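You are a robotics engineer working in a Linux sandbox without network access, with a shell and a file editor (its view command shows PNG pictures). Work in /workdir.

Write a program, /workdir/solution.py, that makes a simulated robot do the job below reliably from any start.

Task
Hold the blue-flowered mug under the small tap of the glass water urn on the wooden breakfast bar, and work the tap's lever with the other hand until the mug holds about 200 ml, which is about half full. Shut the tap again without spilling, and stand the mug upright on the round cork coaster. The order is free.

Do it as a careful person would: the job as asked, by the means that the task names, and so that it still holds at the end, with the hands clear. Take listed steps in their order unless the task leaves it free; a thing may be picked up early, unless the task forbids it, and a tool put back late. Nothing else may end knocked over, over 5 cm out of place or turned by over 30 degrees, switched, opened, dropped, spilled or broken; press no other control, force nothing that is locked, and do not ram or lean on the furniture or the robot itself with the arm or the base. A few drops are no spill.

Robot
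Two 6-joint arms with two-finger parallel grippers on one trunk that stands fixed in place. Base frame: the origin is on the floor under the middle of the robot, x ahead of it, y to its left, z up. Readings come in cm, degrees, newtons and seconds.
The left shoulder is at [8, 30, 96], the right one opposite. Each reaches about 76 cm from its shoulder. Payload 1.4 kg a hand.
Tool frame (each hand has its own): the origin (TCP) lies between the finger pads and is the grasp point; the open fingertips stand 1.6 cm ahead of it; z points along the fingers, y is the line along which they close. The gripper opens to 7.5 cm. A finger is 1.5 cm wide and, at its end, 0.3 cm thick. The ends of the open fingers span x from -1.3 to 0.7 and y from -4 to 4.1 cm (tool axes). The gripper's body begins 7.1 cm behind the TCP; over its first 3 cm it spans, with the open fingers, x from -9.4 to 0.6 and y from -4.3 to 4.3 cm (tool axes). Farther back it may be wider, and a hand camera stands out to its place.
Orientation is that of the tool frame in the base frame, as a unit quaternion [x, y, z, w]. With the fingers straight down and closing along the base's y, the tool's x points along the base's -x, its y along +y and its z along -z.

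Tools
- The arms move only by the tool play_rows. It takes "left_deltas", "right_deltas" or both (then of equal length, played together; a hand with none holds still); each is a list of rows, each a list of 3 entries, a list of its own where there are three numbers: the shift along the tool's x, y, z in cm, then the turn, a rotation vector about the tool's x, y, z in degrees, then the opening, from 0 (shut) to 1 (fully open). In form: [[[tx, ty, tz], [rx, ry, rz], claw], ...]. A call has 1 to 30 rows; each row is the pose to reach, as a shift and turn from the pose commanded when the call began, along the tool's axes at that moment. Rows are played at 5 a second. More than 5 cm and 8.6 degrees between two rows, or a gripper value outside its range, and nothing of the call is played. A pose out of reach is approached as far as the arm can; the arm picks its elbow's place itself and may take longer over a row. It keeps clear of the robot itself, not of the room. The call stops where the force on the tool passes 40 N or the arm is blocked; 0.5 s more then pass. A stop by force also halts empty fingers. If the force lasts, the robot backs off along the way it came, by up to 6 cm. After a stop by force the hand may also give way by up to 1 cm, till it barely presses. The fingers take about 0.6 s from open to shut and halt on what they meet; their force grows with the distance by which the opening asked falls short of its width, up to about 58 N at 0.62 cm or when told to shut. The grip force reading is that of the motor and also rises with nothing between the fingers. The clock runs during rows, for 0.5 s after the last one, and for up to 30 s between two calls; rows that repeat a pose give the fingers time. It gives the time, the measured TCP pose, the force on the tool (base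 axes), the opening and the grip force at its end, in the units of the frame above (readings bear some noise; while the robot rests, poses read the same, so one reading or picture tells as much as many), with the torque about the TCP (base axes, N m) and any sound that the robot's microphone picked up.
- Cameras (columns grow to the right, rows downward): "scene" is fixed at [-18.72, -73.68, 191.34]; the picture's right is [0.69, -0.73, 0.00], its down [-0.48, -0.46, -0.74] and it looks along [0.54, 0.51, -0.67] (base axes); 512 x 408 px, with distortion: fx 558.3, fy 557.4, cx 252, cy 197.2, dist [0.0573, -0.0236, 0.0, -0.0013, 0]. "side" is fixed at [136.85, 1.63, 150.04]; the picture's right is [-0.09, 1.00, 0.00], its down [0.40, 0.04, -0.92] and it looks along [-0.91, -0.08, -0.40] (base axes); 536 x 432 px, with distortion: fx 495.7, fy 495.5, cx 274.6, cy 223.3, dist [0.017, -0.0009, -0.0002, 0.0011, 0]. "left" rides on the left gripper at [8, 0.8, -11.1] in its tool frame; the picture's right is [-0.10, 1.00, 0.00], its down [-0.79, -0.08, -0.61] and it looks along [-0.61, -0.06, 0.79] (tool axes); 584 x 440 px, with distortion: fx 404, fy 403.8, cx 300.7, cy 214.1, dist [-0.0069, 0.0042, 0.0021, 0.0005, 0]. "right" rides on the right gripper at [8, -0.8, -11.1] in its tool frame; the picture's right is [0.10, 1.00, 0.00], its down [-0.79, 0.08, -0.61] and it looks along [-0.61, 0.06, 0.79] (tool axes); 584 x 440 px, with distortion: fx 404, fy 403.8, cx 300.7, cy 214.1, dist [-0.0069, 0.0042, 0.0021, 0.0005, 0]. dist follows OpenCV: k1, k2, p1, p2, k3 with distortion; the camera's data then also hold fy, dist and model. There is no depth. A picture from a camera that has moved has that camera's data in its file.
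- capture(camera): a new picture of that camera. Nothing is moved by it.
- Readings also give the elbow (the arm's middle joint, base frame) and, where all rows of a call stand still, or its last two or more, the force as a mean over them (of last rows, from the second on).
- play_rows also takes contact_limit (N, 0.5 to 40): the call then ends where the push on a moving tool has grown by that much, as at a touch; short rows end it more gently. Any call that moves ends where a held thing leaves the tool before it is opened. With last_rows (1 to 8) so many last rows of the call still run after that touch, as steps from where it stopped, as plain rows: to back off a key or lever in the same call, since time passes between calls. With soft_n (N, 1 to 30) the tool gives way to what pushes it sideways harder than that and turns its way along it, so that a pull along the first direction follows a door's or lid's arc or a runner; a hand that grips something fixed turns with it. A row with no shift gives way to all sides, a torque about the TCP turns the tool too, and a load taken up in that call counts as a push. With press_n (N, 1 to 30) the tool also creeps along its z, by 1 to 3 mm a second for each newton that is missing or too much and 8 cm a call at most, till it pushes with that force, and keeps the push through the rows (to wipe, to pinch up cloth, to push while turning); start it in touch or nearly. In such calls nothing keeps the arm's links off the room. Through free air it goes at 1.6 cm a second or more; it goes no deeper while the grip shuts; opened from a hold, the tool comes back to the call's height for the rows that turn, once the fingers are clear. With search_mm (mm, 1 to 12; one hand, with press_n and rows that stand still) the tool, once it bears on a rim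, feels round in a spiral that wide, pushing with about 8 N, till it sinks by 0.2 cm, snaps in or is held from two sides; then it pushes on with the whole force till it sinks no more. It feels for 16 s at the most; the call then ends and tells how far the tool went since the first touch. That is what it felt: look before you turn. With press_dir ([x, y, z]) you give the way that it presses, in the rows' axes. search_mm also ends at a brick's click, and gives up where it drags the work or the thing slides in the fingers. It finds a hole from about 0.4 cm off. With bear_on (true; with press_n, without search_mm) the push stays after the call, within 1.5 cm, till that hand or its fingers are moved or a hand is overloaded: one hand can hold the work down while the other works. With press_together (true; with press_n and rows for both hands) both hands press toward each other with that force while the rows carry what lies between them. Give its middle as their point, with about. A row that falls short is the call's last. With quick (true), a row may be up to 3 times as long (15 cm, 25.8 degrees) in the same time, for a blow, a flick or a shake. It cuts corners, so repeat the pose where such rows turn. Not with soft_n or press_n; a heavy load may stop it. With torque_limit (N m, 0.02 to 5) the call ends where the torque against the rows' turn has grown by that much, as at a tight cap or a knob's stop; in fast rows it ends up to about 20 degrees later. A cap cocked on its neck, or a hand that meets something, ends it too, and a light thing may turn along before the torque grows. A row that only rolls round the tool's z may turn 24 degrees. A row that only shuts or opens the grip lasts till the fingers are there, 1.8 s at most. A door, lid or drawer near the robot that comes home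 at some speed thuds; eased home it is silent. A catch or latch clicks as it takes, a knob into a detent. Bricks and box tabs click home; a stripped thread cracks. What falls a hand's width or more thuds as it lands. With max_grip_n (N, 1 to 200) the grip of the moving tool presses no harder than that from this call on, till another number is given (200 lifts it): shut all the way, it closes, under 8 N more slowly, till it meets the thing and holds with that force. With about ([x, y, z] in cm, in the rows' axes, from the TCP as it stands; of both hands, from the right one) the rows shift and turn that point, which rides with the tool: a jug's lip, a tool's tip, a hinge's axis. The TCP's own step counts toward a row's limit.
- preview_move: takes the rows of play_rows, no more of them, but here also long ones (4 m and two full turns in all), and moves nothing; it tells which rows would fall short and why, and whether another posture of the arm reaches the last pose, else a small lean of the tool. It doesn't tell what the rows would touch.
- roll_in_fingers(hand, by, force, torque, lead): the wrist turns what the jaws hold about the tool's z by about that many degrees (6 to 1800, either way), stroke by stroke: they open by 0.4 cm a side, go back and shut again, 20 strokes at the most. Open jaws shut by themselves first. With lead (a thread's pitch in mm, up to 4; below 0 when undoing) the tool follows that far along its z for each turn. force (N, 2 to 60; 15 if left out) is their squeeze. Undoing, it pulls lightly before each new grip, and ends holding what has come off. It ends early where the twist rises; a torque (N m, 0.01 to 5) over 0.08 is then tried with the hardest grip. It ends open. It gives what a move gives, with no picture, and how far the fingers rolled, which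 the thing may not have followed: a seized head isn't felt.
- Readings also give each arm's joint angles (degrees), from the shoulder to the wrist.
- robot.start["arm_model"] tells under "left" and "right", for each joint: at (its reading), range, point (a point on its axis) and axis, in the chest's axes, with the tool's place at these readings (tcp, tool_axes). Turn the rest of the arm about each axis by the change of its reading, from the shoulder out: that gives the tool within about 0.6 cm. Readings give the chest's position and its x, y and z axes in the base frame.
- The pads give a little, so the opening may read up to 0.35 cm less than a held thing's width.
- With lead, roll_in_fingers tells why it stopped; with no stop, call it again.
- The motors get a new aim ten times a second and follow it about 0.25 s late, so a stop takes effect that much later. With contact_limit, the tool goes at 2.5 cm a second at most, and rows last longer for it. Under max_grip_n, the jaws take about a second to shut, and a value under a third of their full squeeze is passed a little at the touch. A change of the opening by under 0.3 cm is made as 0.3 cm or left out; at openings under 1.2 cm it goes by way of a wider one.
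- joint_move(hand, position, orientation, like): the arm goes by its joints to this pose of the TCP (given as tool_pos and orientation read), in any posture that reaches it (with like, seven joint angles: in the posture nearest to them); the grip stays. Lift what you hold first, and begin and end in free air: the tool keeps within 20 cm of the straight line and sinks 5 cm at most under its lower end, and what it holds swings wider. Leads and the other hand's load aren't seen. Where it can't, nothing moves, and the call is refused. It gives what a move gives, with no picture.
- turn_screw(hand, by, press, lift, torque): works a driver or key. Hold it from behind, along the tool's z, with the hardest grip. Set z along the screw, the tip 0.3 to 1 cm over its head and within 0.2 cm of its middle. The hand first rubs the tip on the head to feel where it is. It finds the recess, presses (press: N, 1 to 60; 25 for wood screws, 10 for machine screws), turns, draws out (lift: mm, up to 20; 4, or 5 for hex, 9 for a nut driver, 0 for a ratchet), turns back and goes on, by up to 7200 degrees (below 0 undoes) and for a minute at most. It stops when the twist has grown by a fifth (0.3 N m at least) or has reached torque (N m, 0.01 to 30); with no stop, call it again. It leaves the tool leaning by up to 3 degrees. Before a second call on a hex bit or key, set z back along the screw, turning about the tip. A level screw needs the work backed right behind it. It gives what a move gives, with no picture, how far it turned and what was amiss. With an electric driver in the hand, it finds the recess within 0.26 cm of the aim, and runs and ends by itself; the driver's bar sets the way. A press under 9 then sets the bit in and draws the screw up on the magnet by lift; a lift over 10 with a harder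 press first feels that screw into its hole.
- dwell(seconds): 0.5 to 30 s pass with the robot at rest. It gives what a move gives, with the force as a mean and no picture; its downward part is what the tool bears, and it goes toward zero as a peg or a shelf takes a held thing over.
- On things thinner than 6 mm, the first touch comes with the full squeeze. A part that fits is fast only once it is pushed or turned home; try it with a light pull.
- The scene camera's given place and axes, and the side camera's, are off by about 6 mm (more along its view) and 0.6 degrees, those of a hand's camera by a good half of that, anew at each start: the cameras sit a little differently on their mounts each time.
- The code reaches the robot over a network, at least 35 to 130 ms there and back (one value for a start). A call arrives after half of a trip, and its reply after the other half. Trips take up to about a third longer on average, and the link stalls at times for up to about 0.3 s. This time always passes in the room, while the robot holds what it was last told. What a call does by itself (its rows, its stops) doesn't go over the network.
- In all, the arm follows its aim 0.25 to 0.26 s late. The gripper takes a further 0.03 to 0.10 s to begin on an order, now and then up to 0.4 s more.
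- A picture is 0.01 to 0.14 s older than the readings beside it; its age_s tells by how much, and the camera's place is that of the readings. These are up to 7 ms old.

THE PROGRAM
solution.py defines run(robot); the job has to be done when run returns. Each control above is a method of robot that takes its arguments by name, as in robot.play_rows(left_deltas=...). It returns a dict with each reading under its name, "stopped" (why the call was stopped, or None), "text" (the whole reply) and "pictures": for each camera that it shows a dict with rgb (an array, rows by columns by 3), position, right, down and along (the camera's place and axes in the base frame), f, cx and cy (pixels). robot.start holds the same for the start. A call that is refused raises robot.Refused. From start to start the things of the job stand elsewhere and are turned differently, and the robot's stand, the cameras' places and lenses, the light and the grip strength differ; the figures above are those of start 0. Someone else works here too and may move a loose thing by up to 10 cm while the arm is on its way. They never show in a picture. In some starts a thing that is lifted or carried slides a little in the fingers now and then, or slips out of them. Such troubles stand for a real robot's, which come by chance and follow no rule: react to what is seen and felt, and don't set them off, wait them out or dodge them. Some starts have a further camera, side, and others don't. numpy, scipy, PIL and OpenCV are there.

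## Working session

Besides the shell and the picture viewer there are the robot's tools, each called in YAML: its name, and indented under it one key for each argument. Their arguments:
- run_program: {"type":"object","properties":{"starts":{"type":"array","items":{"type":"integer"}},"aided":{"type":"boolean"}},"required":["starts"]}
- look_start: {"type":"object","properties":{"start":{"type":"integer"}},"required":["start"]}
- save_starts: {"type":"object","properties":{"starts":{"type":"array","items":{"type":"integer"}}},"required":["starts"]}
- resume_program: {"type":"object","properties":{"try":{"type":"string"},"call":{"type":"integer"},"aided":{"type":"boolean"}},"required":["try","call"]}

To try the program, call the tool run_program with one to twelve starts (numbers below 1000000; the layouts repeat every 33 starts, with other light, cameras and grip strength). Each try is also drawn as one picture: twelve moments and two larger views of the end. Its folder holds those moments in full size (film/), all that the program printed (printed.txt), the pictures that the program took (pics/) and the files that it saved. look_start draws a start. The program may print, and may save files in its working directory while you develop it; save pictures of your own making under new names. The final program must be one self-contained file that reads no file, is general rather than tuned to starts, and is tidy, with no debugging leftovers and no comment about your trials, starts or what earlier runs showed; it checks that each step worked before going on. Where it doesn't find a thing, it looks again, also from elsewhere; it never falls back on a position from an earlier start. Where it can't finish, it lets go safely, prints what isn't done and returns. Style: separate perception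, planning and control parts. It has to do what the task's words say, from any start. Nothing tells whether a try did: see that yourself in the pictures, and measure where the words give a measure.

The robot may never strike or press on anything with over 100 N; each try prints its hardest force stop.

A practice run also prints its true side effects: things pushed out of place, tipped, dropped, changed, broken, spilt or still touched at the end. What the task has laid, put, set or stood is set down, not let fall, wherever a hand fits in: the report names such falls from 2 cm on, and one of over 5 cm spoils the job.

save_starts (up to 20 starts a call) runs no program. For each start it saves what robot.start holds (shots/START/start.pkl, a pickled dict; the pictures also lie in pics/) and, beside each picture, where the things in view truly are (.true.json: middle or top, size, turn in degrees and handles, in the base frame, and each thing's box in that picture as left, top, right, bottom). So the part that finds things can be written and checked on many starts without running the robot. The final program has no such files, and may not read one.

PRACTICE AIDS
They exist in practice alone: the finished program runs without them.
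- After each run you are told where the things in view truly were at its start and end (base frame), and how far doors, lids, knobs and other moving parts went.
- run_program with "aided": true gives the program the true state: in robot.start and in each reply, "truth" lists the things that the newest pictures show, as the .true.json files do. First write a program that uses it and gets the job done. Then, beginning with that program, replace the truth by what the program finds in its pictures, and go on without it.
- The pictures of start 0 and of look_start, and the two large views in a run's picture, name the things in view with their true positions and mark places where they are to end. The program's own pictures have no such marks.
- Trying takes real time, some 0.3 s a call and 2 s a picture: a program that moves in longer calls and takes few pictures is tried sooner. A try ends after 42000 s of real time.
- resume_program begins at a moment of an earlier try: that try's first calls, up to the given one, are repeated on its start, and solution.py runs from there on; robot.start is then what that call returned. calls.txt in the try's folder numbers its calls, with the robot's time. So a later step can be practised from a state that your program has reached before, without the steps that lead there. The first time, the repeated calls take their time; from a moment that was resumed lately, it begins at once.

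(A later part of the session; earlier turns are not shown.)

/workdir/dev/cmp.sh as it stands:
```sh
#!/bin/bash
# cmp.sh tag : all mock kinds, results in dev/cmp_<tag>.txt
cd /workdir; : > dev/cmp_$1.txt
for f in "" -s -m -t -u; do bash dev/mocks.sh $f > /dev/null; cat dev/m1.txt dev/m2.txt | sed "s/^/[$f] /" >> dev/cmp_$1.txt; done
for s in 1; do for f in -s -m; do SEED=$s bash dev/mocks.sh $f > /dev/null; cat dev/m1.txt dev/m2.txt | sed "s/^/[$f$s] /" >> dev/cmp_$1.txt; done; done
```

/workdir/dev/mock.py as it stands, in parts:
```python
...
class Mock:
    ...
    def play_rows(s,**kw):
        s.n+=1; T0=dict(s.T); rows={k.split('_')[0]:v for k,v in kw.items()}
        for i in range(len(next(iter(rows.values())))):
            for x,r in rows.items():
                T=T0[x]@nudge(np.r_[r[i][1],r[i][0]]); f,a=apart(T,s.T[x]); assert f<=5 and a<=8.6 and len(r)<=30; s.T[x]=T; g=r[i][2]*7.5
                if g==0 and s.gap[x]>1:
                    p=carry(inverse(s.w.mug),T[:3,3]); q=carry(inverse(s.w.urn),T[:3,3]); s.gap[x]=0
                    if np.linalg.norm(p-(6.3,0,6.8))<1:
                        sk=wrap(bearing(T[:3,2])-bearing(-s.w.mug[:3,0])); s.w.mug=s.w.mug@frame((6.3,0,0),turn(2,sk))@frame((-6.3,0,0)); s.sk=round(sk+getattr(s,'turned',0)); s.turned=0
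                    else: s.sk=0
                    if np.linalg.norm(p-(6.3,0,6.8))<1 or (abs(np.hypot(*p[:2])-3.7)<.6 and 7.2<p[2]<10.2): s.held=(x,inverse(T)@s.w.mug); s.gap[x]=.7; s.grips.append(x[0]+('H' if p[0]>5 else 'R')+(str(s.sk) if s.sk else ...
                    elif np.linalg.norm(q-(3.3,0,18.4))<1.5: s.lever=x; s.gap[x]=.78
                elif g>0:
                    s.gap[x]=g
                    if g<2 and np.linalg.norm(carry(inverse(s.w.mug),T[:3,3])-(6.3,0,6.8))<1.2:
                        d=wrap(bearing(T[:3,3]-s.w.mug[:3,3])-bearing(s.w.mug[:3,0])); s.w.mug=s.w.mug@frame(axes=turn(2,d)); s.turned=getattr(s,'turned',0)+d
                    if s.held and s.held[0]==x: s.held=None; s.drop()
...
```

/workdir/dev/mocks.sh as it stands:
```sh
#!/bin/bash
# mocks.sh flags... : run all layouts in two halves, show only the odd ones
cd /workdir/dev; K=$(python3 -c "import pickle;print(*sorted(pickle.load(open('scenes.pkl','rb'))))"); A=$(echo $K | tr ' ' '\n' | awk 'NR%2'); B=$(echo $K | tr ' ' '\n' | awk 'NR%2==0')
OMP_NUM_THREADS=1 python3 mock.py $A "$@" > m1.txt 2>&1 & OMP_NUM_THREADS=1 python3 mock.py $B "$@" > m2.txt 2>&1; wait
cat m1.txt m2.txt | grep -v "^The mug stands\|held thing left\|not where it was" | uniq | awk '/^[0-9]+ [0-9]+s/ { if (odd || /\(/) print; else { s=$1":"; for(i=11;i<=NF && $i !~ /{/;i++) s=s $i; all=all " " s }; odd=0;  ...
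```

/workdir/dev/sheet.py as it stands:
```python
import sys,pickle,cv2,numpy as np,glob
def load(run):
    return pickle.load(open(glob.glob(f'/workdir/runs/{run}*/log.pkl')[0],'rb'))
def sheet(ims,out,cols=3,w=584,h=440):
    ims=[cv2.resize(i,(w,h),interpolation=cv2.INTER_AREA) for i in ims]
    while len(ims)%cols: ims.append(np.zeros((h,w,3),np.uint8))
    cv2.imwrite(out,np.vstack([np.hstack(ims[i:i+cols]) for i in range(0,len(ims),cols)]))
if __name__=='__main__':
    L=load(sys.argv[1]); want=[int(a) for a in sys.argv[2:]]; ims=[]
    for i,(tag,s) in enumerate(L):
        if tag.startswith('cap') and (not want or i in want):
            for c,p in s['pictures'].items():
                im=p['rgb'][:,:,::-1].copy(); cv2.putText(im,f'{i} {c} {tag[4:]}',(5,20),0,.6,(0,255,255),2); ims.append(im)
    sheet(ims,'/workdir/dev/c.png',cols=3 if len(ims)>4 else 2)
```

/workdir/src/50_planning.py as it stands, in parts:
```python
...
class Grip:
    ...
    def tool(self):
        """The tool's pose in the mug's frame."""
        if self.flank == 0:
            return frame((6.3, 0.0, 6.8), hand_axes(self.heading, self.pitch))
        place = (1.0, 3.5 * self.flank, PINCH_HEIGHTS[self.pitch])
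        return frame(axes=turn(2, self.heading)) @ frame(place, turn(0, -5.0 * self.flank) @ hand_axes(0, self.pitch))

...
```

```bash
cd /workdir && cp -r src dev/src_047 && sed -i 's/return frame((6.3, 0.0, 6.8), hand_axes(self.heading, self.pitch))/return frame(HANDLE_SPOT, hand_axes(self.heading, self.pitch))/' src/50_planning.py && sed -i 's/^PINCH_HEIGHTS = \(.*\)$/HANDLE_SPOT = (7.15, 0.0, 7.25)  # the pads lie on the handle'"'"'s upper bend\nPINCH_HEIGHTS = \1/' src/50_planning.py && grep -n "HANDLE_SPOT" src/*.py && sed -i 's/(6\.3,0,6\.8)/HANDLE_SPOT/g; s/frame((6\.3,0,0),turn(2,sk))@frame((-6\.3,0,0))/frame((HANDLE_SPOT[0],0,0),turn(2,sk))@frame((-HANDLE_SPOT[0],0,0))/' dev/mock.py && cat dev/mock.py; cat dev/cmp.py; grep -n -i "handle" src/35_mug.py | head -20
```

```text
src/50_planning.py:126:HANDLE_SPOT = (7.15, 0.0, 7.25)  # the pads lie on the handle's upper bend
src/50_planning.py:142:            return frame(HANDLE_SPOT, hand_axes(self.heading, self.pitch))
exec(open('/workdir/dev/lib.py').read())
import traceback
S=pickle.load(open('/workdir/dev/scenes.pkl','rb'))
Arm.friction=lambda s,q: np.zeros(6); Arm.STIFFNESS=np.full(6,1e9)
class Mock:
    class Refused(Exception): pass
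    def __init__(s,k,slip=None,move=None):
        name,bp,u,c,m=S[k]; s.start=pickle.load(open(f'/workdir/shots/{k}/start.pkl','rb')); m=m.copy(); m[2,3]=u[2,3]; c=c.copy(); c[2]=u[2,3]+.7
        s.w=Scene(Bar(bp),u,c,m); s.rig=Rig(s.start); s.T={x:read_pose(s.start,x) for x in SIDES}; s.gap={x:7.5 for x in SIDES}
        s.clock=0; s.held=None; s.lever=None; s.angle=0; s.water=0; s.n=0; s.pics=0; s.worst={}; s.grips=[]; s.slip=slip; s.move=move; s.carried=0
    def reading(s,why=None):
        r=dict(clock=s.clock,stopped=why)
        for x in SIDES: r[x+'_tool_pos']=s.T[x][:3,3]; r[x+'_orientation']=Rotation.from_matrix(s.T[x][:3,:3]).as_quat(); r[x+'_finger_gap']=s.gap[x]; r[x+'_ft_torque']=[0,0,.6]
        return r
    def tick(s,dt): s.clock+=dt; s.water+=0.3*max(0,s.angle-3)*dt
    def low(s,key,v):
        if v<s.worst.get(key,(99,))[0]: s.worst[key]=(round(float(v),1),s.n)
    def play_rows(s,**kw):
        s.n+=1; T0=dict(s.T); rows={k.split('_')[0]:v for k,v in kw.items()}
        for i in range(len(next(iter(rows.values())))):
            for x,r in rows.items():
                T=T0[x]@nudge(np.r_[r[i][1],r[i][0]]); f,a=apart(T,s.T[x]); assert f<=5 and a<=8.6 and len(r)<=30; s.T[x]=T; g=r[i][2]*7.5
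                if g==0 and s.gap[x]>1:
                    p=carry(inverse(s.w.mug),T[:3,3]); q=carry(inverse(s.w.urn),T[:3,3]); s.gap[x]=0
                    if np.linalg.norm(p-HANDLE_SPOT)<1:
                        sk=wrap(bearing(T[:3,2])-bearing(-s.w.mug[:3,0])); s.w.mug=s.w.mug@frame((HANDLE_SPOT[0],0,0),turn(2,sk))@frame((-HANDLE_SPOT[0],0,0)); s.sk=round(sk+getattr(s,'turned',0)); s.turned=0
                    else: s.sk=0
                    if np.linalg.norm(p-HANDLE_SPOT)<1 or (abs(np.hypot(*p[:2])-3.7)<.6 and 7.2<p[2]<10.2): s.held=(x,inverse(T)@s.w.mug); s.gap[x]=.7; s.grips.append(x[0]+('H' if p[0]>5 else 'R')+(str(s.sk) if s.sk else ''))
                    elif np.linalg.norm(q-(3.3,0,18.4))<1.5: s.lever=x; s.gap[x]=.78
                elif g>0:
                    s.gap[x]=g
                    if g<2 and np.linalg.norm(carry(inverse(s.w.mug),T[:3,3])-HANDLE_SPOT)<1.2:
                        d=wrap(bearing(T[:3,3]-s.w.mug[:3,3])-bearing(s.w.mug[:3,0])); s.w.mug=s.w.mug@frame(axes=turn(2,d)); s.turned=getattr(s,'turned',0)+d
                    if s.held and s.held[0]==x: s.held=None; s.drop()
                    if s.lever==x: s.lever=None
                if s.held and s.held[0]==x:
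                    s.w.mug=T@s.held[1]; s.carried+=1; s.low('inset',s.w.bar.inset(s.w.mug[:3,3])); s.low('mug-urn',s.w.from_furniture(s.w.mug[:3,3]+9*UP)-4.2 if np.linalg.norm(carry(inverse(s.w.urn),s.w.mug[:3,3])-FILL_SPOT)>4 else 9)
                    if s.carried==s.slip or s.water>s.wslip:
                        s.wslip=1e9; s.w.mug=s.w.mug@frame(s.jit[:3],turn(2,s.jit[3]))
                    if s.carried==s.slip or s.wslip==1e9:
                        s.wslip=2e9
                        s.held=None; s.gap[x]=0; s.drop(); return s.reading('the held thing left the tool')
                if s.lever==x: s.angle=max(0,wrap(bearing(T[:3,2])-bearing(-s.w.urn[:3,0])))
                if s.move is not None and s.surveyed and np.linalg.norm(T[:3,3]-s.w.mug[:3,3]-5*UP)<14: s.w.mug=shifted(s.w.mug,s.move); s.move=None
            B={x:s.rig.arms[x].balls(s.rig.arms[x].joints(s.T[x]),s.gap[x]) for x in SIDES}
            for x in rows:
                c,r=B[x]; s.low('furn',(s.w.from_furniture(c)-r).min()); s.low('arms',(from_balls(*B[other(x)])(c)-r).min()); s.low('slack',s.rig.arms[x].slack(s.rig.arms[x].joints(s.T[x])))
                s.low('tap',(s.w.from_tap(c)-r)[6 if np.linalg.norm(carry(inverse(s.w.urn),s.T[x][:3,3])-(3.3,0,18.4))<6 else 0:].min())
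                s.low('mug',(s.w.from_mug(c)-r)[6 if np.linalg.norm(s.T[x][:3,3]-s.w.mug[:3,3]-8*UP)<10 else 0:].min())
            s.tick(.2)
        s.tick(.6); return s.reading()
    def drop(s):
        m=s.w.mug; s.w.mug=frame((*m[:2,3],s.w.urn[2,3]+.7*(np.linalg.norm((m[:3,3]-s.w.coaster)[:2])<5)),turn(2,bearing(m[:3,0])))
    def capture(s,camera):
        s.pics+=1; p=dict(s.start['pictures'][camera]); p['rgb']=p['rgb'][:16,:16]
        if camera in SIDES:
            C=s.T[camera]@s.rig.seats[camera]; p.update(position=C[:3,3],right=C[:3,0],down=C[:3,1],along=C[:3,2])
        return dict(pictures={camera:p})
def survey(body):
    raise_hands(body); tour(body,FIRST_TOUR); w=M.w; body.scene=Scene(w.bar,w.urn,w.coaster.copy(),w.mug.copy()); M.surveyed=True
def fit_mug(v,pose,**k): return M.w.mug.copy() if apart(pose,M.w.mug)[0]<3 else None
with_handle=lambda v,pose,trust=0: M.w.mug.copy()
find_mug=lambda v,bar: M.w.mug.copy()
fit_urn=lambda v,pose,**k: M.w.urn
lever_angle=lambda v,u: M.angle*(M.angle>3)
water_in=lambda v,p: M.water if M.water>35 else None
fit_coaster=lambda v,p,s=0: M.w.coaster.copy() if np.linalg.norm((p-M.w.coaster)[:2])<3 else None
find_coaster=lambda v,bar: M.w.coaster.copy()
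find_urn=lambda v,bar: M.w.urn
class Pattern:
    def __init__(s,v,m): pass
    def follow(s,v,m,t): return M.w.mug.copy() if apart(m,M.w.mug)[0]<1 else None
args=[a for a in sys.argv[1:] if a[0]!='-']; VERBOSE[0]='-v' in sys.argv; rng=np.random.default_rng(len(sys.argv))
for k in [int(a) for a in args] or sorted(S):
    M=Mock(k); M.surveyed=False; t0=time.time()
    rng=np.random.default_rng([k,int(os.environ.get('SEED',0))])
    M.wslip=40 if '-t' in sys.argv else 185 if '-u' in sys.argv else 2e9; M.jit=rng.uniform(-1,1,4)*(1.2,1.2,0,float(os.environ.get('JY',8)))
    if '-s' in sys.argv: M.slip=int(rng.integers(10,170))
    if '-m' in sys.argv:
        while True:
            d=rng.uniform(6,10)*level(rng.uniform(0,360)); p=M.w.mug[:3,3]+d
            if M.w.bar.inset(p)>4 and M.w.from_furniture(p+20*UP)>8: M.move=d; break
    try: run(M)
    except Exception: traceback.print_exc()
    print(k,f'{M.clock:.0f}s calls {M.n} pics {M.pics} water {M.water:.0f} off {np.linalg.norm((M.w.mug[:3,3]-M.w.coaster)[:2]):.1f}',' '.join(M.grips),{a:(b if b[0]<1 else b[0]) for a,b in M.worst.items()},f'{time.time()-t0:.0f}')
import re,sys,numpy as np
for tag in sys.argv[1:]:
    T=open(f'/workdir/dev/cmp_{tag}.txt').read().splitlines(); R=[l for l in T if re.match(r'\[.*?\] \d+ \d+s',l)]
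    print('==',tag,len(R),'runs; not done',sum('Not done' in l for l in T),'no free way',sum('no free way' in l for l in T),'tracebacks',sum('Traceback' in l for l in T),'mean s %.0f'%np.mean([int(re.search(r' (\d+)s',l).group(1)) for l in R]))
    print('   failed:',[l[:10] for l in R if float(re.search(r'off ([\d.]+)',l).group(1))>1])
    for k in ('furn','arms','tap','mug-urn','inset','slack'):
        v=sorted((float(m.group(1)),' '.join(l.split()[:2])) for l in R if (m:=re.search("'"+k+r"': \(?([-0-9.]+)",l)))
        print('  ',k,np.percentile([a for a,_ in v],[2,5,10,25,50]).round(1),v[:5])
7:# The mug's frame has its origin in the middle of the foot and x towards the handle.
9:HANDLE = np.array([(4.3, 0, 8.7), (5.9, 0, 9.15), (7.1, 0, 8.6), (7.75, 0, 7.2), (6.4, 0, 4.1), (3.8, 0, 2.5)])
39:    """The mug's pose, if it is near the given one; its handle's bearing is left as it is.
77:def handle_scores(view, pose, bearings):
78:    """How much a view shows a handle at each of the bearings, which are counted from the pose's x."""
79:    line = np.vstack([np.linspace(a, b, 5, endpoint=False) for a, b in zip(HANDLE, HANDLE[1:])])
91:def with_handle(views, pose, trust=0.0):
92:    """The mug's pose turned to where the views show its handle; trust is how much its present bearing counts."""
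98:            votes += ndimage.maximum_filter1d(handle_scores(view, own, bearings), 7, mode="wrap")
101:    note("   handle", best, votes.max().round(2), votes[np.abs(wrap(bearings - best)) > 25].max().round(2))
112:    return None if pose is None else with_handle(views, pose)
```

```bash
cd /workdir && cat dev/lib.py | head -30; time (JY=20 bash dev/mocks.sh -u); cat dev/t88.py dev/t90.py
```

```text
import glob,sys,pickle,json,time
sys.path.insert(0,'/workdir/dev')
import os
for f in sorted(glob.glob(os.environ.get('SRC','/workdir/src')+'/*.py')): exec(compile(open(f).read(),f,'exec'))
VERBOSE=[False]
def note(*a):
    if VERBOSE[0]: print(*a)
from sheet import load,sheet
np.set_printoptions(precision=2,suppress=True,linewidth=170)
def tool_of(s,side): return frame(s[side+'_tool_pos'],Rotation.from_quat(s[side+'_orientation']).as_matrix())
def last(L,i): return next(s for _,s in L[i::-1] if 'clock' in s and 'left_tool_pos' in s)
def truth(L,i=None): return {t['name']:t for _,s in L[:None if i is None else i+1] for t in s.get('truth') or []}
def views_of(L,idx,rig):
    V=[]
    for i in idx:
        s=L[i][1]
        for c,p in s['pictures'].items():
            if i==0 and c in SIDES: continue
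            v=rig.view(c,p,last(L,i).get(c+'_finger_gap')); v.i=i; V.append(v)
    return V
def circ(c, r, z, n=90):
    a = np.linspace(0, 2 * np.pi, n); return np.c_[c[0] + r * np.cos(a), c[1] + r * np.sin(a), np.full(n, z)]
def draw(im, v, X, col, k=1, off=(0, 0), dots=0):
    uv = (v.project(X) - off + .5) * k - .5
    if dots:
        for u in uv.reshape(-1,2): cv2.circle(im, tuple(np.round(u * 16).astype(int)), int(16*dots), col, -1, cv2.LINE_AA, 4)
    else: cv2.polylines(im, [np.round(uv * 16).astype(np.int32)], False, col, 1, cv2.LINE_AA, 4)
def mug_axis(t): return np.array(t['centre']) - 2.0 * level(t['yaw'])
import os
def calibrated(name, upto=23, redo=False):
2 234s calls 87 pics 61 water 191 off 0.0 rR lH lH10 {'furn': 1.7, 'arms': 3.9, 'slack': 1.6, 'tap': 3.8, 'mug': (0.9, 55), 'inset': 5.7, 'mug-urn': 3.5} 7
8 286s calls 110 pics 76 water 200 off 0.0 rR rH rH-15 lH {'furn': (-0.3, 64), 'arms': 2.4, 'slack': 4.3, 'tap': 2.6, 'mug': (0.7, 55), 'inset': 3.9, 'mug-urn': 4.4} 8
14 237s calls 86 pics 62 water 191 off 0.0 rH lH lH {'furn': 3.2, 'arms': 2.5, 'slack': 2.1, 'tap': 3.1, 'mug': (0.7, 56), 'inset': 1.9, 'mug-urn': 1.9} 7
18 318s calls 122 pics 90 water 199 off 0.0 rR lH rH rH lH {'furn': (0.9, 67), 'arms': 1.8, 'slack': 10.9, 'tap': 3.8, 'mug': (0.8, 68), 'inset': 3.8, 'mug-urn': 3.5} 9
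27 277s calls 106 pics 77 water 200 off 0.0 rR rH rH lH {'furn': (0.9, 52), 'arms': 1.8, 'slack': 10.6, 'tap': 2.7, 'mug': (0.7, 53), 'inset': 3.5, 'mug-urn': 1.9} 7
30 230s calls 85 pics 61 water 191 off 0.0 rH lH lH {'furn': 2.1, 'arms': 3.5, 'slack': 10.9, 'tap': 3.1, 'mug': (-0.1, 1), 'inset': 3.3, 'mug-urn': 4.3} 7
1 224s calls 82 pics 59 water 191 off 0.0 rR lH lH {'furn': 2.5, 'arms': 3.2, 'slack': 11.0, 'tap': 4.0, 'mug': (0.6, 54), 'inset': 5.5, 'mug-urn': 4.6} 8
9 277s calls 105 pics 75 water 199 off 0.0 rR rH lH lH {'furn': 2.6, 'arms': 2.8, 'slack': 2.8, 'tap': 4.0, 'mug': (0.6, 66), 'inset': 9.5, 'mug-urn': 4.5} 9
11 287s calls 110 pics 78 water 200 off 0.0 rR rH lH lH15 {'furn': 2.4, 'arms': 2.3, 'slack': 1.6, 'tap': 4.0, 'mug': (0.4, 67), 'inset': 5.5, 'mug-urn': 4.3} 9
13 221s calls 81 pics 53 water 200 off 0.0 lH lH5 {'furn': 2.2, 'arms': 2.8, 'slack': 5.2, 'tap': 4.0, 'mug': (0.8, 41), 'inset': 4.5, 'mug-urn': 4.5} 6
17 255s calls 94 pics 65 water 199 off 0.0 rR lH lH {'furn': 2.3, 'arms': 3.2, 'slack': 10.0, 'tap': 3.8, 'mug': (0.3, 55), 'inset': 4.1, 'mug-urn': 4.4} 8
19 278s calls 106 pics 77 water 200 off 0.0 rR rH rH lH {'furn': (0.9, 52), 'arms': 1.8, 'slack': 8.3, 'tap': 3.0, 'mug': (0.9, 53), 'inset': 6.3, 'mug-urn': 4.4} 9
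21 334s calls 124 pics 88 water 199 off 0.0 rR lH rH rH lH {'furn': 1.9, 'arms': 3.4, 'slack': 5.0, 'tap': 2.8, 'mug': (0.7, 71), 'inset': 6.8, 'mug-urn': 4.4} 10
29 289s calls 112 pics 78 water 199 off 0.0 rR rH lH lH5 {'furn': 2.3, 'arms': 3.5, 'slack': 7.3, 'tap': 3.8, 'mug': (0.6, 68), 'inset': 1.9, 'mug-urn': 1.9} 7
31 255s calls 96 pics 72 water 191 off 0.0 rR rH lH lH {'furn': 2.6, 'arms': 3.5, 'slack': 2.9, 'tap': 4.0, 'mug': (0.2, 67), 'inset': 4.1, 'mug-urn': 4.3} 8
 0:rRlHlH10 4:rHlHlH20lH 6:rHlHlH 10:rRlRrHrHlH 12:rRrRlHlH5 16:rRrRlHlH5 20:rHlHlH 22:rHlHlH 3:rHlHlH 5:rRlHlH5 7:rHlHlH 15:rRrHlHlH15 23:rRrHlHlH5
import glob,re,numpy as np
num=lambda s:[float(x) for x in re.findall(r'-?\d+\.?\d*',s)]
for f in sorted(glob.glob('/workdir/runs/03[3-6]*/out.txt')+glob.glob('/workdir/runs/04[23]*/out.txt')):
    full=False; G=[]; g=None; pours=0
    for l in open(f):
        if 'pick_up' in l:
            m=re.search(r"side='(.).*pitch=(\d+), flank=(-?\d)",l); g=dict(k=m.group(1)+m.group(2),fl=int(m.group(3)),s=[],gap=None,seat=None,full=pours>=2 or '043' in f); G.append(g)
        if ' pour ' in l: pours+=1; g['s'].append('P')
        if g and g['gap'] is None and ' 0.0 gap' in l: g['gap']=num(l.split('gap')[1])[0]
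        elif g and g['gap'] and g['seat'] is None and 'fit_mug' in l: g['seat']=num(l.split(']')[1])[2:]
        if g and 'pattern' in l: g['s'].append(round(num(l)[1]))
    for g in G:
        if g['fl']==0 and g['s'] and (g['full'] or 'P' in g['s']): print(f.split('/')[-2],g['k'],'F' if g['full'] else ' ',g['gap'],g['seat'],*g['s'])
exec(open('/workdir/dev/lib.py').read())
import re
num=lambda s:[float(x) for x in re.findall(r'-?\d+\.?\d*(?:e-?\d+)?',s)]
def trials(run):
    T=[]; g=None
    for l in open(f'/workdir/runs/{run}/out.txt'):
        if 'pick_up' in l:
            m=re.search(r"pitch=(\d+), flank=(-?\d)",l); g=dict(pitch=int(m.group(1)),fl=int(m.group(2)),pat=[],hold=[],pt=(6.3,6.8),gap=None,out=False); T.append(g)
        elif g is None: pass
        elif ' 0.0 gap' in l and g['gap'] is None: g['gap']=num(l.split('gap')[1])[0]
        elif 'pattern' in l: g['pat'].append(num(l))
        elif 'check_hold' in l: g['hold'].append(num(l.split('in hand')[1]))
        elif 'RESULT' in l: g['pt']=tuple(num(l)[:2])
        elif 'held thing left' in l: g['out']=True
    for g in T:
        if g['fl'] or not g['hold']: continue
        tool=frame((g['pt'][0],0,g['pt'][1]),hand_axes(180,g['pitch'])); h=g['hold'][0]
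        inh=inverse(nudge(np.array(g['pat'][0][:6])))@inverse(tool)@nudge(np.r_[h[3:],h[:3]])
        g['tcp']=inverse(inh)[:3,3][[0,2]]; g['slide']=[p[1] for p in g['pat']]; yield g
if __name__=='__main__':
    im=np.full((1000,900,3),255,np.uint8); px=lambda x,z:(int((x-4)*180),int((9.4-z)*180))
    for x in range(4,9): cv2.line(im,px(x,4),px(x,10),(220,220,220)); cv2.putText(im,str(x),px(x,4.0),0,.6,0)
    for z in range(4,10): cv2.line(im,px(4,z),px(9,z),(220,220,220)); cv2.putText(im,str(z),px(4,z),0,.6,0)
    cv2.polylines(im,[np.array([px(x,z) for x,_,z in HANDLE])],False,(200,150,0),2)
    for run in sys.argv[1:]:
        for g in trials(run):
            s=sum(g['slide']); print(run[:3],g['pt'],g['pitch'],g['tcp'],g['gap'],np.round(g['slide']),g['out'])
            col=(0,160,0) if s<2 else (0,170,255) if s<7 else (0,0,220)
            cv2.circle(im,px(*g['tcp']),8,col,-1 if g['pitch']==55 else 2)
    cv2.imwrite('/workdir/dev/c.png',im)
real	1m52.120s
user	3m28.282s
sys	0m9.751s
```

```bash
cd /workdir && cat dev/t85.py | head -30; python3 dev/mkres.py 042_start269 133 e21.py; cat dev/e21.py
```

```text
exec(open('/workdir/dev/lib.py').read())
S=pickle.load(open('/workdir/dev/scenes.pkl','rb'))
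for k in sorted(S):
    name,bp,u,c,m=S[k]; start=pickle.load(open(f'/workdir/shots/{k}/start.pkl','rb')); rig=Rig(start)
    sc=Scene(Bar(bp),u,c,m); st=plan_station(rig.arms,sc); g=st.grip; arm=rig.arms[g.side]
    out=[]
    for dy in (-15,0,15):
        mug=shifted(replace(st,yaw=st.yaw+dy).mug(u),-LIFT*UP); gr=mug@g.tool()
        P=np.array([gr,g.short_of(gr,HOVER),g.short_of(gr,STAND_OFF)]); q=arm.joints(P)
        out.append(str(arm.slack(q).round().astype(int))+str(clearance(arm,q[:1],[sc.from_furniture,sc.from_tap]).round(1)))
    q=arm.joints(st.mug(u)@g.tool())
    print(k,g.side[0],g.pitch,st.yaw,st.pitch,st.angle,'slack',arm.slack(q).round(),q.round().astype(int),*out)
print(arm.limits.round())


def go(robot, body):
    carrier = Carrier(body); filler = Filler(carrier)
    carrier.water, filler.dose, filler.flow = 196.0, 628.0, 0.312
    filler.station = plan_station(body.rig.arms, body.scene)
    todo = [("fill the mug", filler.fill), ("stand it on the coaster", carrier.stand_on_coaster)]
    for attempt in range(6):
        try:
            carrier.find_mug_again()
            while todo:
                todo[0][1]()
                todo.pop(0)
        except Trouble as trouble:
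            print(f"Could not {todo[0][0]} this time, as {trouble}.")
        withdraw(body, carrier, filler)
        if not todo:
            print(f"The mug stands on the coaster with about {carrier.water:.0f} ml of water.")
            return
```

resume_program:
  try: "042_start269"
  call: 133
  aided: true

```text
start 269: the program ran to its end; ended at 372 s after 96 calls; force stops 0; side effects: none; picture: runs/048_start269/film.png
truly, at the start (base frame, cm): floral mug middle [59.8, -17.2, 100.0], turned 97.0 degrees; cork coaster middle [55.4, 21.9, 95.3], turned -172.0 degrees; water filter urn tap middle [49.0, 1.0, 113.1], turned to 0.0 degrees (shut 0.0, open 80.0)
truly, at the end (base frame, cm): floral mug middle [53.3, 23.0, 100.7], turned 133.0 degrees; cork coaster middle [55.4, 21.9, 95.3], turned -172.0 degrees; water filter urn tap middle [49.0, 1.3, 113.1], turned to -0.0 degrees (shut 0.0, open 80.0)
truly, parts that move: water filter urn tap turns from 0 (shut) to 80 (open) degrees: 0 at the start, 0 to 34.5 on the way, -0 at the end
The mug stands on the coaster with about 201 ml of water.
```

```bash
cd /workdir; ls runs/048_start269; cat dev/o2.sh; bash dev/o2.sh 048_start269 2>&1 | cut -c1-220 | head -120
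```

```text
calls.txt
film
film.png
log.pkl
out.txt
pics
printed.txt
rig.pkl
solution.py
#!/bin/bash
grep -v "look scene\|look side\|^left_\|^right_\|^chest\|look left$\|look right$\|fit_mug \['s\|__init__\| reach " /workdir/runs/$1*/out.txt | sed 's/  */ /g; s/TRUE mug/T/; s/ lever -\?0.0$//; s/\[ /[/g; s/Grip(side=//; s/floor [0-9.]* //' | cut -c1-170 | grep -v "^ fit_mug [0-9]\|find_mug [0-9]" | tail -n +${2:-1} | head -${3:-400}
 station (0.339304242427269, Station(grip='left', pitch=55, flank=0, heading=180.0), yaw=-90.0, pitch=80, angle=35))
#0 [0.0] find_mug_again
 #2 [229.3] look left T [48.92 0.76 95. ] yaw 67.0 tilt 0
 #5 [238.3] look right T [48.92 0.76 95. ] yaw 67.0 tilt 0
 fit_mug ['left'] [0. -0.01 0.63 0.95 0.12] 0.92 88 1.0 48.0
 fit_mug ['right'] [0. -0. 0.15 0.17 -0.04] 0.94 81 1.0 48.0
 handle 68.0 0.47 -0.57
 station (0.339304242427269, Station(grip='left', pitch=55, flank=0, heading=180.0), yaw=-90.0, pitch=80, angle=35))
 legs 1173 [('r', 74, -1, 300, [52.0, -20.0], 128), ('l', 55, 0, 180, [49.0, 1.0], 98)]
#8 [242.7] pick_up 'right', pitch=74, flank=-1, heading=300.0)
 #10 [247.7] look right T [48.92 0.76 95. ] yaw 67.0 tilt 0
 fit_mug ['right'] [0. -0.01 0.65 -0.29 -0.42] 0.76 42 1.0 26.0
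 fit_mug ['right'] [0.01 -0.01 -0. -0. -0. ] 0.76 42 1.0 26.0
 handle 1.0 0.35 0.06
 #12 [247.7] sight [49.11 0.83 95.08] yaw 69 tilt 0.0
 #14 [249.9] look right T [48.92 0.76 95. ] yaw 67.0 tilt 0
 fit_mug ['right'] [0. -0. -0.04 -0.22 -0.06] 0.86 40 1.0 22.0
 #14 [249.9] sight [49.3 0.71 95.02] yaw 69 tilt 0.0
 #16 [253.6] fingers right 0.0 gap 0.83 F [-3.5, -2.6, 0.2] off [-0.03 -0.01 0.13]
 #17 [253.6] look right T [49.26 1.03 95.1 ] yaw 62.0 tilt 1
 fit_mug ['right'] [-0.87 0.2 0.43 -0.27 -0.05] 0.75 37 1.0 31.0
 #20 [256.6] look right T [49.93 1.05 96.8 ] yaw 61.0 tilt 3
 pattern [0.76 -1.39 -1.54 -0.01 -0. 0.02] 0.98 641
 #20 [256.6] check_hold [50.19 0.86 96.39] yaw 68 tilt 2.7 in hand [0.35 -0.74 -0.28] [-2.74 0.91 -0.73]
#20 [256.6] carry_along
 #22 [259.2] look right T [46.83 -1.65 97.3 ] yaw 61.0 tilt 1
 pattern [0.29 0.17 -0.1 0. 0.01 -0.03] 0.98 641
 #22 [259.2] check_hold [47.08 -1.88 96.79] yaw 68 tilt 0.4 in hand [0.31 -0.72 -0.28] [-2.67 1.17 -0.96]
 #24 [261.9] look right T [47.55 -7.15 97.2 ] yaw 68.0 tilt 1
 pattern [-0.13 0.08 -0.01 -0. 0. 0.01] 0.96 641
 #24 [261.9] check_hold [47.74 -7.31 96.66] yaw 75 tilt 0.3 in hand [0.31 -0.71 -0.28] [-2.6 1.18 -0.83]
 #26 [264.5] look right T [50.86 -11.2 97.2 ] yaw 86.0 tilt 1
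 pattern [0.33 -1.25 0.26 -0.02 0.02 -0.02] 0.9 641
 #26 [264.5] check_hold [51.27 -11.23 96.78] yaw 92 tilt 1.5 in hand [0.46 -0.88 -0.24] [-3.56 0.44 -1.35]
 #28 [267.1] look right T [51.85 -16.02 97. ] yaw 106.0 tilt 1
 pattern [0.22 -0.83 0.3 -0. -0. -0.01] 0.84 641
 #28 [267.1] check_hold [52.34 -15.97 96.78] yaw 112 tilt 0.8 in hand [0.57 -0.99 -0.22] [-4.14 -0.16 -1.74]
 #30 [269.4] look right T [51.76 -19.6 96.8 ] yaw 122.0 tilt 3
 pattern [0.34 0.26 0.04 0.01 0.04 -0.03] 0.86 641
 #30 [269.4] check_hold [52.28 -19.85 96.65] yaw 127 tilt 1.2 in hand [0.56 -0.92 -0.22] [-3.91 0.05 -2.04]
#31 [270.4] set_down
 #34 [275.2] fingers right 4.4 gap 4.42 F [-4.7, 2.6, -3.1] off [-0.29 0.03 0.1 ]
 #36 [278.4] look right T [51.89 -19.98 95. ] yaw 123.0 tilt 0
 fit_mug ['right'] [0. 0. -0.64 0.33 -0.09] 0.83 49 1.0 31.0
 fit_mug ['right'] [0. 0. -0.04 0.03 -0. ] 0.82 48 1.0 31.0
 handle -7.0 0.41 0.05
 #38 [278.4] sight [52.16 -20.39 94.93] yaw 121 tilt 0.0
 legs 491 [('l', 55, 0, 180, [49.0, 1.0], 91)]
#38 [278.4] pick_up 'left', pitch=55, flank=0, heading=180.0)
 #41 [288.4] look left T [51.89 -19.98 95. ] yaw 123.0 tilt 0
 fit_mug ['left'] [-0. 0. 1.01 -0.94 0.37] 0.72 73 1.0 39.0
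 fit_mug ['left'] [-0. 0. 0.02 -0. 0.01] 0.72 73 1.0 39.0
 handle 1.0 0.91 -0.24
 #43 [288.4] sight [52.44 -19.04 95.3 ] yaw 122 tilt 0.0
 #46 [291.6] look left T [51.89 -19.98 95. ] yaw 123.0 tilt 0
 fit_mug ['left'] [0. 0. -0.29 -0.15 -0.1 ] 0.83 57 1.0 43.0
 #46 [291.6] sight [52.73 -19.2 95.2 ] yaw 122 tilt 0.0
 #48 [294.8] fingers left 0.0 gap 0.82 F [-4.6, 5.2, 0.5] off [-0.07 0.01 -0.01]
 #49 [294.8] look left T [51.9 -19.93 95. ] yaw 120.0 tilt 0
 fit_mug ['left'] [0. 0. -0.13 0.24 -0.06] 0.66 67 1.0 32.0
 #52 [297.9] look left T [52.23 -20.21 96.6 ] yaw 121.0 tilt 1
 pattern [-0.01 0.51 -0.05 0.01 -0. -0. ] 0.99 778
 #52 [297.9] check_hold [52.59 -19.34 96.44] yaw 122 tilt 0.7 in hand [-0.14 0.14 -0.09] [-0.15 -0.27 0.25]
#52 [297.9] carry_along
 #54 [300.5] look left T [51.85 -18.76 97.3 ] yaw 141.0 tilt 2
 pattern [-0.04 0.02 0.07 0. -0. -0.01] 0.98 778
 #54 [300.5] check_hold [52.02 -18.05 96.99] yaw 143 tilt 0.4 in hand [-0.13 0.13 -0.09] [-0.23 -0.29 0.24]
 #56 [303.2] look left T [52.12 -13.35 97.8 ] yaw 164.0 tilt 3
 pattern [0.3 0.04 0.15 -0. -0.02 -0. ] 0.97 778
 #56 [303.2] check_hold [52.21 -13.09 97.42] yaw 165 tilt 1.0 in hand [-0.13 0.2 -0.09] [-0.18 -0.33 -0.1 ]
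 #58 [305.8] look left T [48.53 -9.72 97.5 ] yaw 165.0 tilt 2
 pattern [-0.17 0.15 -0.03 0. -0. -0.01] 0.98 778
 #58 [305.8] check_hold [48.62 -9.47 97.13] yaw 166 tilt 0.7 in hand [-0.1 0.18 -0.11] [-0.26 -0.48 0.06]
 #60 [308.5] look left T [46.78 -4.73 97.8 ] yaw 142.0 tilt 2
 pattern [-0.58 -0.14 -0.02 -0.01 -0.01 -0.03] 0.98 778
 #60 [308.5] check_hold [47.1 -3.87 97.24] yaw 144 tilt 0.8 in hand [-0.1 0.08 -0.07] [-0.57 -0.34 0.55]
 #62 [311.1] look left T [46.47 0.55 97.9 ] yaw 119.0 tilt 2
 pattern [-0.09 0.23 -0.23 0.01 0.01 -0.01] 0.99 778
 #62 [311.1] check_hold [47.13 1.51 97.32] yaw 121 tilt 0.6 in hand [-0.06 0.07 -0.1 ] [-0.43 -0.57 0.75]
 #64 [313.8] look left T [46.81 0.62 97.8 ] yaw 99.0 tilt 2
 pattern [-0.65 -0.12 -0.09 0. -0. -0.02] 0.98 778
 #64 [313.8] check_hold [48.01 1.65 97.33] yaw 101 tilt 1.4 in hand [-0.06 -0.04 -0.08] [-0.73 -0.45 1.34]
 #66 [316.1] look left T [47.73 0.5 97.6 ] yaw 88.0 tilt 1
 pattern [-0.26 0.17 0.06 0.01 0. 0. ] 0.98 778
 #66 [316.1] check_hold [49.14 1.64 97.21] yaw 90 tilt 1.3 in hand [-0.04 -0.09 -0.1 ] [-0.93 -0.62 1.52]
#68 [318.1] inspect
 #69 [318.1] look left T [47.8 0.4 97.2] yaw 87.0 tilt 1
 pattern [0.21 0.11 -0.05 0. 0. 0. ] 0.98 778
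 #69 [318.1] check_hold [49. 1.21 96.83] yaw 90 tilt 0.5 in hand [-0.03 -0.06 -0.12] [-0.77 -0.73 1.37]
 #71 [322.6] look right T [47.8 0.4 97.2] yaw 87.0 tilt 1
 fit_urn ['right'] [-0.21 0.88 0.05 0.35] 0.68 89
 fit_mug ['right'] [0.24 -0.3 -0.88 1.07 0.96] 0.96 76 1.0 44.0
 #74 [324.9] look right T [47.9 1.1 97.4] yaw 87.0 tilt 1
 fit_urn ['right'] [0.15 0.09 0.08 0.1 ] 0.66 89
 fit_mug ['right'] [0.16 -0.35 -1.12 1.18 1. ] 0.94 79 1.0 45.0
 lever 3 0.76 1.09
 water [(1.75, 0.05), (6.3, 0.2)] lowest [1.75]
 #74 [324.9] inspect (0, 201.18108692836776) expected 196 dose 628 urn [50.8 1.19 95.08] yaw 180 tilt 0.0
#75 [329.6] stand_on_coaster
 legs 95 [('l', 55, 0, 180, [56.0, 22.0], 135)]
#75 [329.6] carry_along
 #77 [332.9] look left T [47.45 6.45 97.3 ] yaw 103.0 tilt 1
 pattern [-0.17 0.01 -0.05 -0. 0. -0.02] 0.98 778
 #77 [332.9] check_hold [48.48 7.49 96.81] yaw 105 tilt 0.3 in hand [-0.01 -0.09 -0.11] [-0.83 -0.74 1.55]
 #79 [335.6] look left T [48.61 11.52 97.4 ] yaw 117.0 tilt 2
 pattern [0.16 0.03 -0.13 0.01 -0.01 -0. ] 0.97 778
 #79 [335.6] check_hold [49.27 12.49 96.88] yaw 120 tilt 0.6 in hand [-0. -0.05 -0.12] [-0.63 -0.77 1.48]
 #81 [338.2] look left T [52.22 16.34 97.8 ] yaw 124.0 tilt 2
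 pattern [-0.02 -0.09 -0.13 -0.01 -0. -0.01] 0.98 778
 #81 [338.2] check_hold [52.89 17.26 97.25] yaw 127 tilt 0.6 in hand [-0.01 -0.05 -0.1 ] [-0.53 -0.68 1.57]
 #83 [340.9] look left T [55.94 20.91 98.4 ] yaw 132.0 tilt 2
 pattern [0.1 0.14 -0.02 -0. -0.01 0. ] 0.98 778
 #83 [340.9] check_hold [56.4 21.81 97.78] yaw 135 tilt 0.7 in hand [0. -0.03 -0.12] [-0.47 -0.82 1.5 ]
 #86 [348.6] look right T [55.94 21.01 98.4 ] yaw 132.0 tilt 2
 fit_mug ['right'] [-1.24 -0.13 -0.69 1.2 0.97] 0.86 88 1.0 48.0
 fit_coaster ['right'] [-0.75 0.04 -0.12] 0.99 41
 #86 [348.6] coaster_in [55.49 21.97 95.78] mug [56.43 21.85 97.76] TRUE [55.4, 21.9, 95.3]
 #88 [355.5] look left T [55.94 21.01 98.3 ] yaw 132.0 tilt 2
 pattern [0.13 0.05 -0.16 0. -0.01 -0.02] 0.98 778
 #88 [355.5] check_hold [56.38 21.88 97.71] yaw 135 tilt 0.5 in hand [0.03 0.01 -0.12] [-0.26 -0.88 1.49]
```

View /workdir/runs/048_start269/film.png

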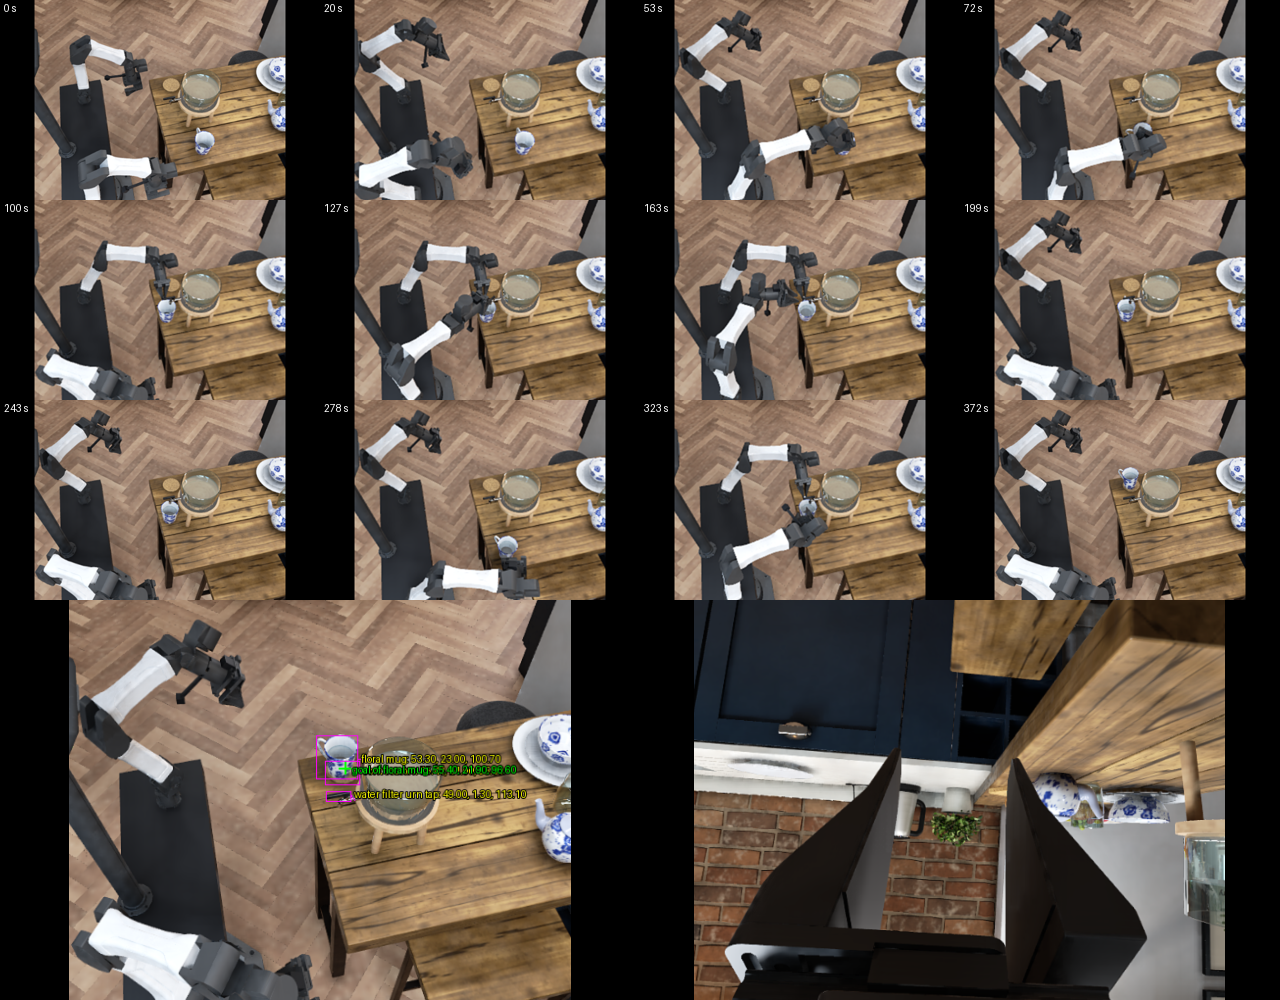

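```bash
cd /workdir && timeout 575 bash -c 'python3 dev/t85.py | cut -c1-150'; (bash dev/cmp.sh new > /dev/null 2>&1 &)
```

```text
0 l 65 -70.0 80 35 slack 15.0 [-28  40  44  38 -37  21] [-5  0  2][5.] [18 24 34][2.3] [30 39 53][2.3]
1 l 65 -75.0 80 35 slack 14.0 [-11  39  43  54 -54  40] [-29 -34 -45][8.8] [17 19 18][2.5] [39 40 35][2.5]
2 l 65 -85.0 80 35 slack 16.0 [-23  37  46  51 -53  37] [-24 -28 -39][6.6] [19 21 21][2.4] [40 42 37][2.4]
3 l 65 -70.0 80 35 slack 14.0 [-11  40  43  49 -51  35] [-25 -29 -38][8.4] [17 20 22][2.] [37 43 40][2.]
4 l 65 -75.0 90 35 slack 16.0 [  2  36  46  75 -62  63] [-32 -40 -53][6.1] [19 16 -4][2.3] [30 27 22][2.3]
5 l 55 -90.0 80 35 slack 14.0 [-14  34  43  84 -52  66] [-22 -30 -43][3.3] [18 15 -2][3.2] [38 36 32][5.3]
6 l 65 -65.0 80 35 slack 14.0 [-26  42  43  37 -35  19] [-4  1  5][5.1] [17 24 34][2.2] [28 38 52][2.6]
7 l 65 -60.0 80 35 slack 10.0 [-18  45  36  41 -37  20] [-18 -11  -1][8.3] [13 20 29][2.4] [25 34 49][2.4]
8 r 65 100.0 80 27 slack 41.0 [  9  21  73  30  41 -24] [58 57 49][2.3] [41 38 33][1.9] [22 22 20][-0.9]
9 l 65 -70.0 80 35 slack 14.0 [-17  41  42  46 -47  30] [-22 -23 -30][8.2] [17 21 25][2.6] [34 41 45][2.6]
10 r 65 65.0 60 20 slack 15.0 [ 34  40  45  34  27 -14] [26 36 52][3.2] [18 26 39][2.7] [ 3  8 15][2.7]
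11 l 65 -65.0 80 35 slack 11.0 [-17  44  37  43 -42  25] [-22 -20 -20][9.5] [14 19 27][2.4] [28 36 49][2.4]
12 l 65 -75.0 80 35 slack 13.0 [-35  42  41  38 -35  19] [-8  0  4][5.] [16 23 33][1.9] [27 36 51][2.3]
13 l 65 -70.0 80 35 slack 14.0 [-11  40  42  52 -52  37] [-28 -32 -42][9.] [17 19 20][2.2] [37 43 38][2.2]
14 l 55 -90.0 80 35 slack 16.0 [-14  33  45  82 -52  65] [-19 -27 -41][2.6] [19 17  0][3.2] [38 36 32][5.]
15 l 65 -70.0 90 35 slack 12.0 [-10  41  40  53 -52  37] [-31 -34 -44][10.1] [15 17 18][2.2] [35 41 38][2.2]
16 l 55 -90.0 80 35 slack 20.0 [-14  29  51  82 -53  67] [-22 -27 -36][1.2] [23 16 -1][3.2] [38 35 31][5.5]
17 l 65 -75.0 80 35 slack 20.0 [-17  35  51  45 -50  34] [-11 -16 -28][4.8] [23 26 25][2.3] [42 45 40][2.3]
18 r 65 105.0 80 35 slack 39.0 [ 18  22  72  29  38 -21] [55 61 51][2.2] [42 41 36][0.9] [22 23 22][-1.9]
19 r 65 105.0 80 35 slack 36.0 [  8   8  89  31  46 -29] [52 47 38][2.3] [36 33 27][0.9] [23 21 18][-1.9]
20 l 55 -85.0 80 35 slack 14.0 [-21  35  42  70 -47  49] [-20 -25 -35][4.2] [17 18 17][4.] [37 41 40][4.9]
21 r 65 100.0 90 20 slack 21.0 [  6  35  52  38  43 -26] [39 47 50][2.3] [24 29 32][1.9] [ 1  1 -1][-0.9]
22 l 55 -80.0 80 35 slack 16.0 [ -8  32  46  79 -51  61] [-17 -25 -39][3.8] [20 18  4][4.8] [40 38 33][5.8]
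23 l 55 -80.0 80 35 slack 17.0 [-27  33  47  61 -42  39] [ -6  -9 -18][3.] [20 23 26][4.8] [37 42 47][5.1]
27 r 65 105.0 80 35 slack 37.0 [ 10  16  79  32  45 -28] [54 52 45][2.2] [37 34 28][0.9] [23 21 18][-1.9]
29 l 65 -80.0 80 35 slack 16.0 [-23  39  45  48 -50  34] [-22 -25 -35][6.9] [19 22 24][2.6] [38 44 41][5.8]
30 l 65 -80.0 80 35 slack 14.0 [-20  40  42  52 -52  37] [-28 -32 -42][8.8] [17 19 20][2.1] [37 43 38][2.1]
31 l 65 -80.0 80 35 slack 14.0 [-14  39  43  56 -55  42] [-31 -36 -47][9.1] [17 18 16][2.3] [39 38 33][2.2]
[[-148.  148.]
 [ -88.  118.]
 [ -12.  161.]
 [ -74.  102.]
 [ -82.   82.]
 [-118.  118.]]
```

```bash
cd /workdir; sleep 200; pgrep -f cmp.sh; wc -l dev/cmp_new.txt dev/cmp_042.txt; python3 dev/cmp.py 042 new
```

```text
15467
   491 dev/cmp_new.txt
   576 dev/cmp_042.txt
  1067 total
== 042 196 runs; not done 1 no free way 1 tracebacks 0 mean s 242
   failed: ['[-m] 31 33']
   furn [1.4 1.4 1.4 1.8 2.5] [(1.4, '[-s1] 2'), (1.4, '[-s1] 8'), (1.4, '[-s] 18'), (1.4, '[-s] 19'), (1.4, '[-s] 2')]
   arms [1.3 1.8 1.8 2.  2.2] [(1.3, '[-m1] 7'), (1.3, '[-m] 7'), (1.3, '[-s1] 7'), (1.3, '[-s] 7'), (1.3, '[-t] 7')]
   tap [0.3 1.2 1.8 2.4 3.2] [(0.0, '[-s] 8'), (0.0, '[-t] 8'), (0.0, '[-u] 8'), (0.3, '[-t] 16'), (0.3, '[-u] 16')]
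   mug-urn [1.9 1.9 1.9 3.5 4.2] [(1.9, '[-m1] 14'), (1.9, '[-m1] 16'), (1.9, '[-m1] 22'), (1.9, '[-m1] 29'), (1.9, '[-m1] 5')]
   inset [1.9 1.9 2.2 3.9 4.5] [(1.9, '[-m1] 14'), (1.9, '[-m1] 29'), (1.9, '[-m] 14'), (1.9, '[-m] 29'), (1.9, '[-s1] 14')]
   slack [1.7 1.8 2.9 4.7 7.8] [(1.5, '[-s1] 14'), (1.5, '[-s1] 15'), (1.5, '[-t] 14'), (1.5, '[-u] 14'), (1.7, '[-t] 11')]
== new 168 runs; not done 1 no free way 0 tracebacks 0 mean s 242
   failed: ['[-m] 31 33']
   furn [0.2 0.9 1.8 2.2 2.7] [(-0.2, '[-s1] 8'), (-0.2, '[-s] 8'), (-0.2, '[-t] 8'), (-0.2, '[-u] 8'), (0.9, '[-s] 18')]
   arms [1.7 1.7 1.7 2.1 2.5] [(1.7, '[-m] 22'), (1.7, '[-m] 23'), (1.7, '[-m] 7'), (1.7, '[-s1] 22'), (1.7, '[-s1] 23')]
   tap [2.  2.1 2.5 3.  3.7] [(1.9, '[-m] 16'), (1.9, '[-t] 16'), (1.9, '[-u] 16'), (1.9, '[] 16'), (2.1, '[-s1] 10')]
   mug-urn [1.9 1.9 1.9 3.5 4.2] [(1.9, '[-m] 14'), (1.9, '[-m] 16'), (1.9, '[-m] 22'), (1.9, '[-m] 27'), (1.9, '[-m] 29')]
   inset [1.9 1.9 2.1 3.8 4.5] [(1.9, '[-m] 29'), (1.9, '[-s1] 14'), (1.9, '[-s1] 29'), (1.9, '[-s] 14'), (1.9, '[-s] 29')]
   slack [1.9 2.1 2.8 4.3 8.3] [(1.6, '[-s1] 23'), (1.7, '[-s1] 15'), (1.7, '[-s] 4'), (1.9, '[-s1] 5'), (1.9, '[-s] 5')]
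```

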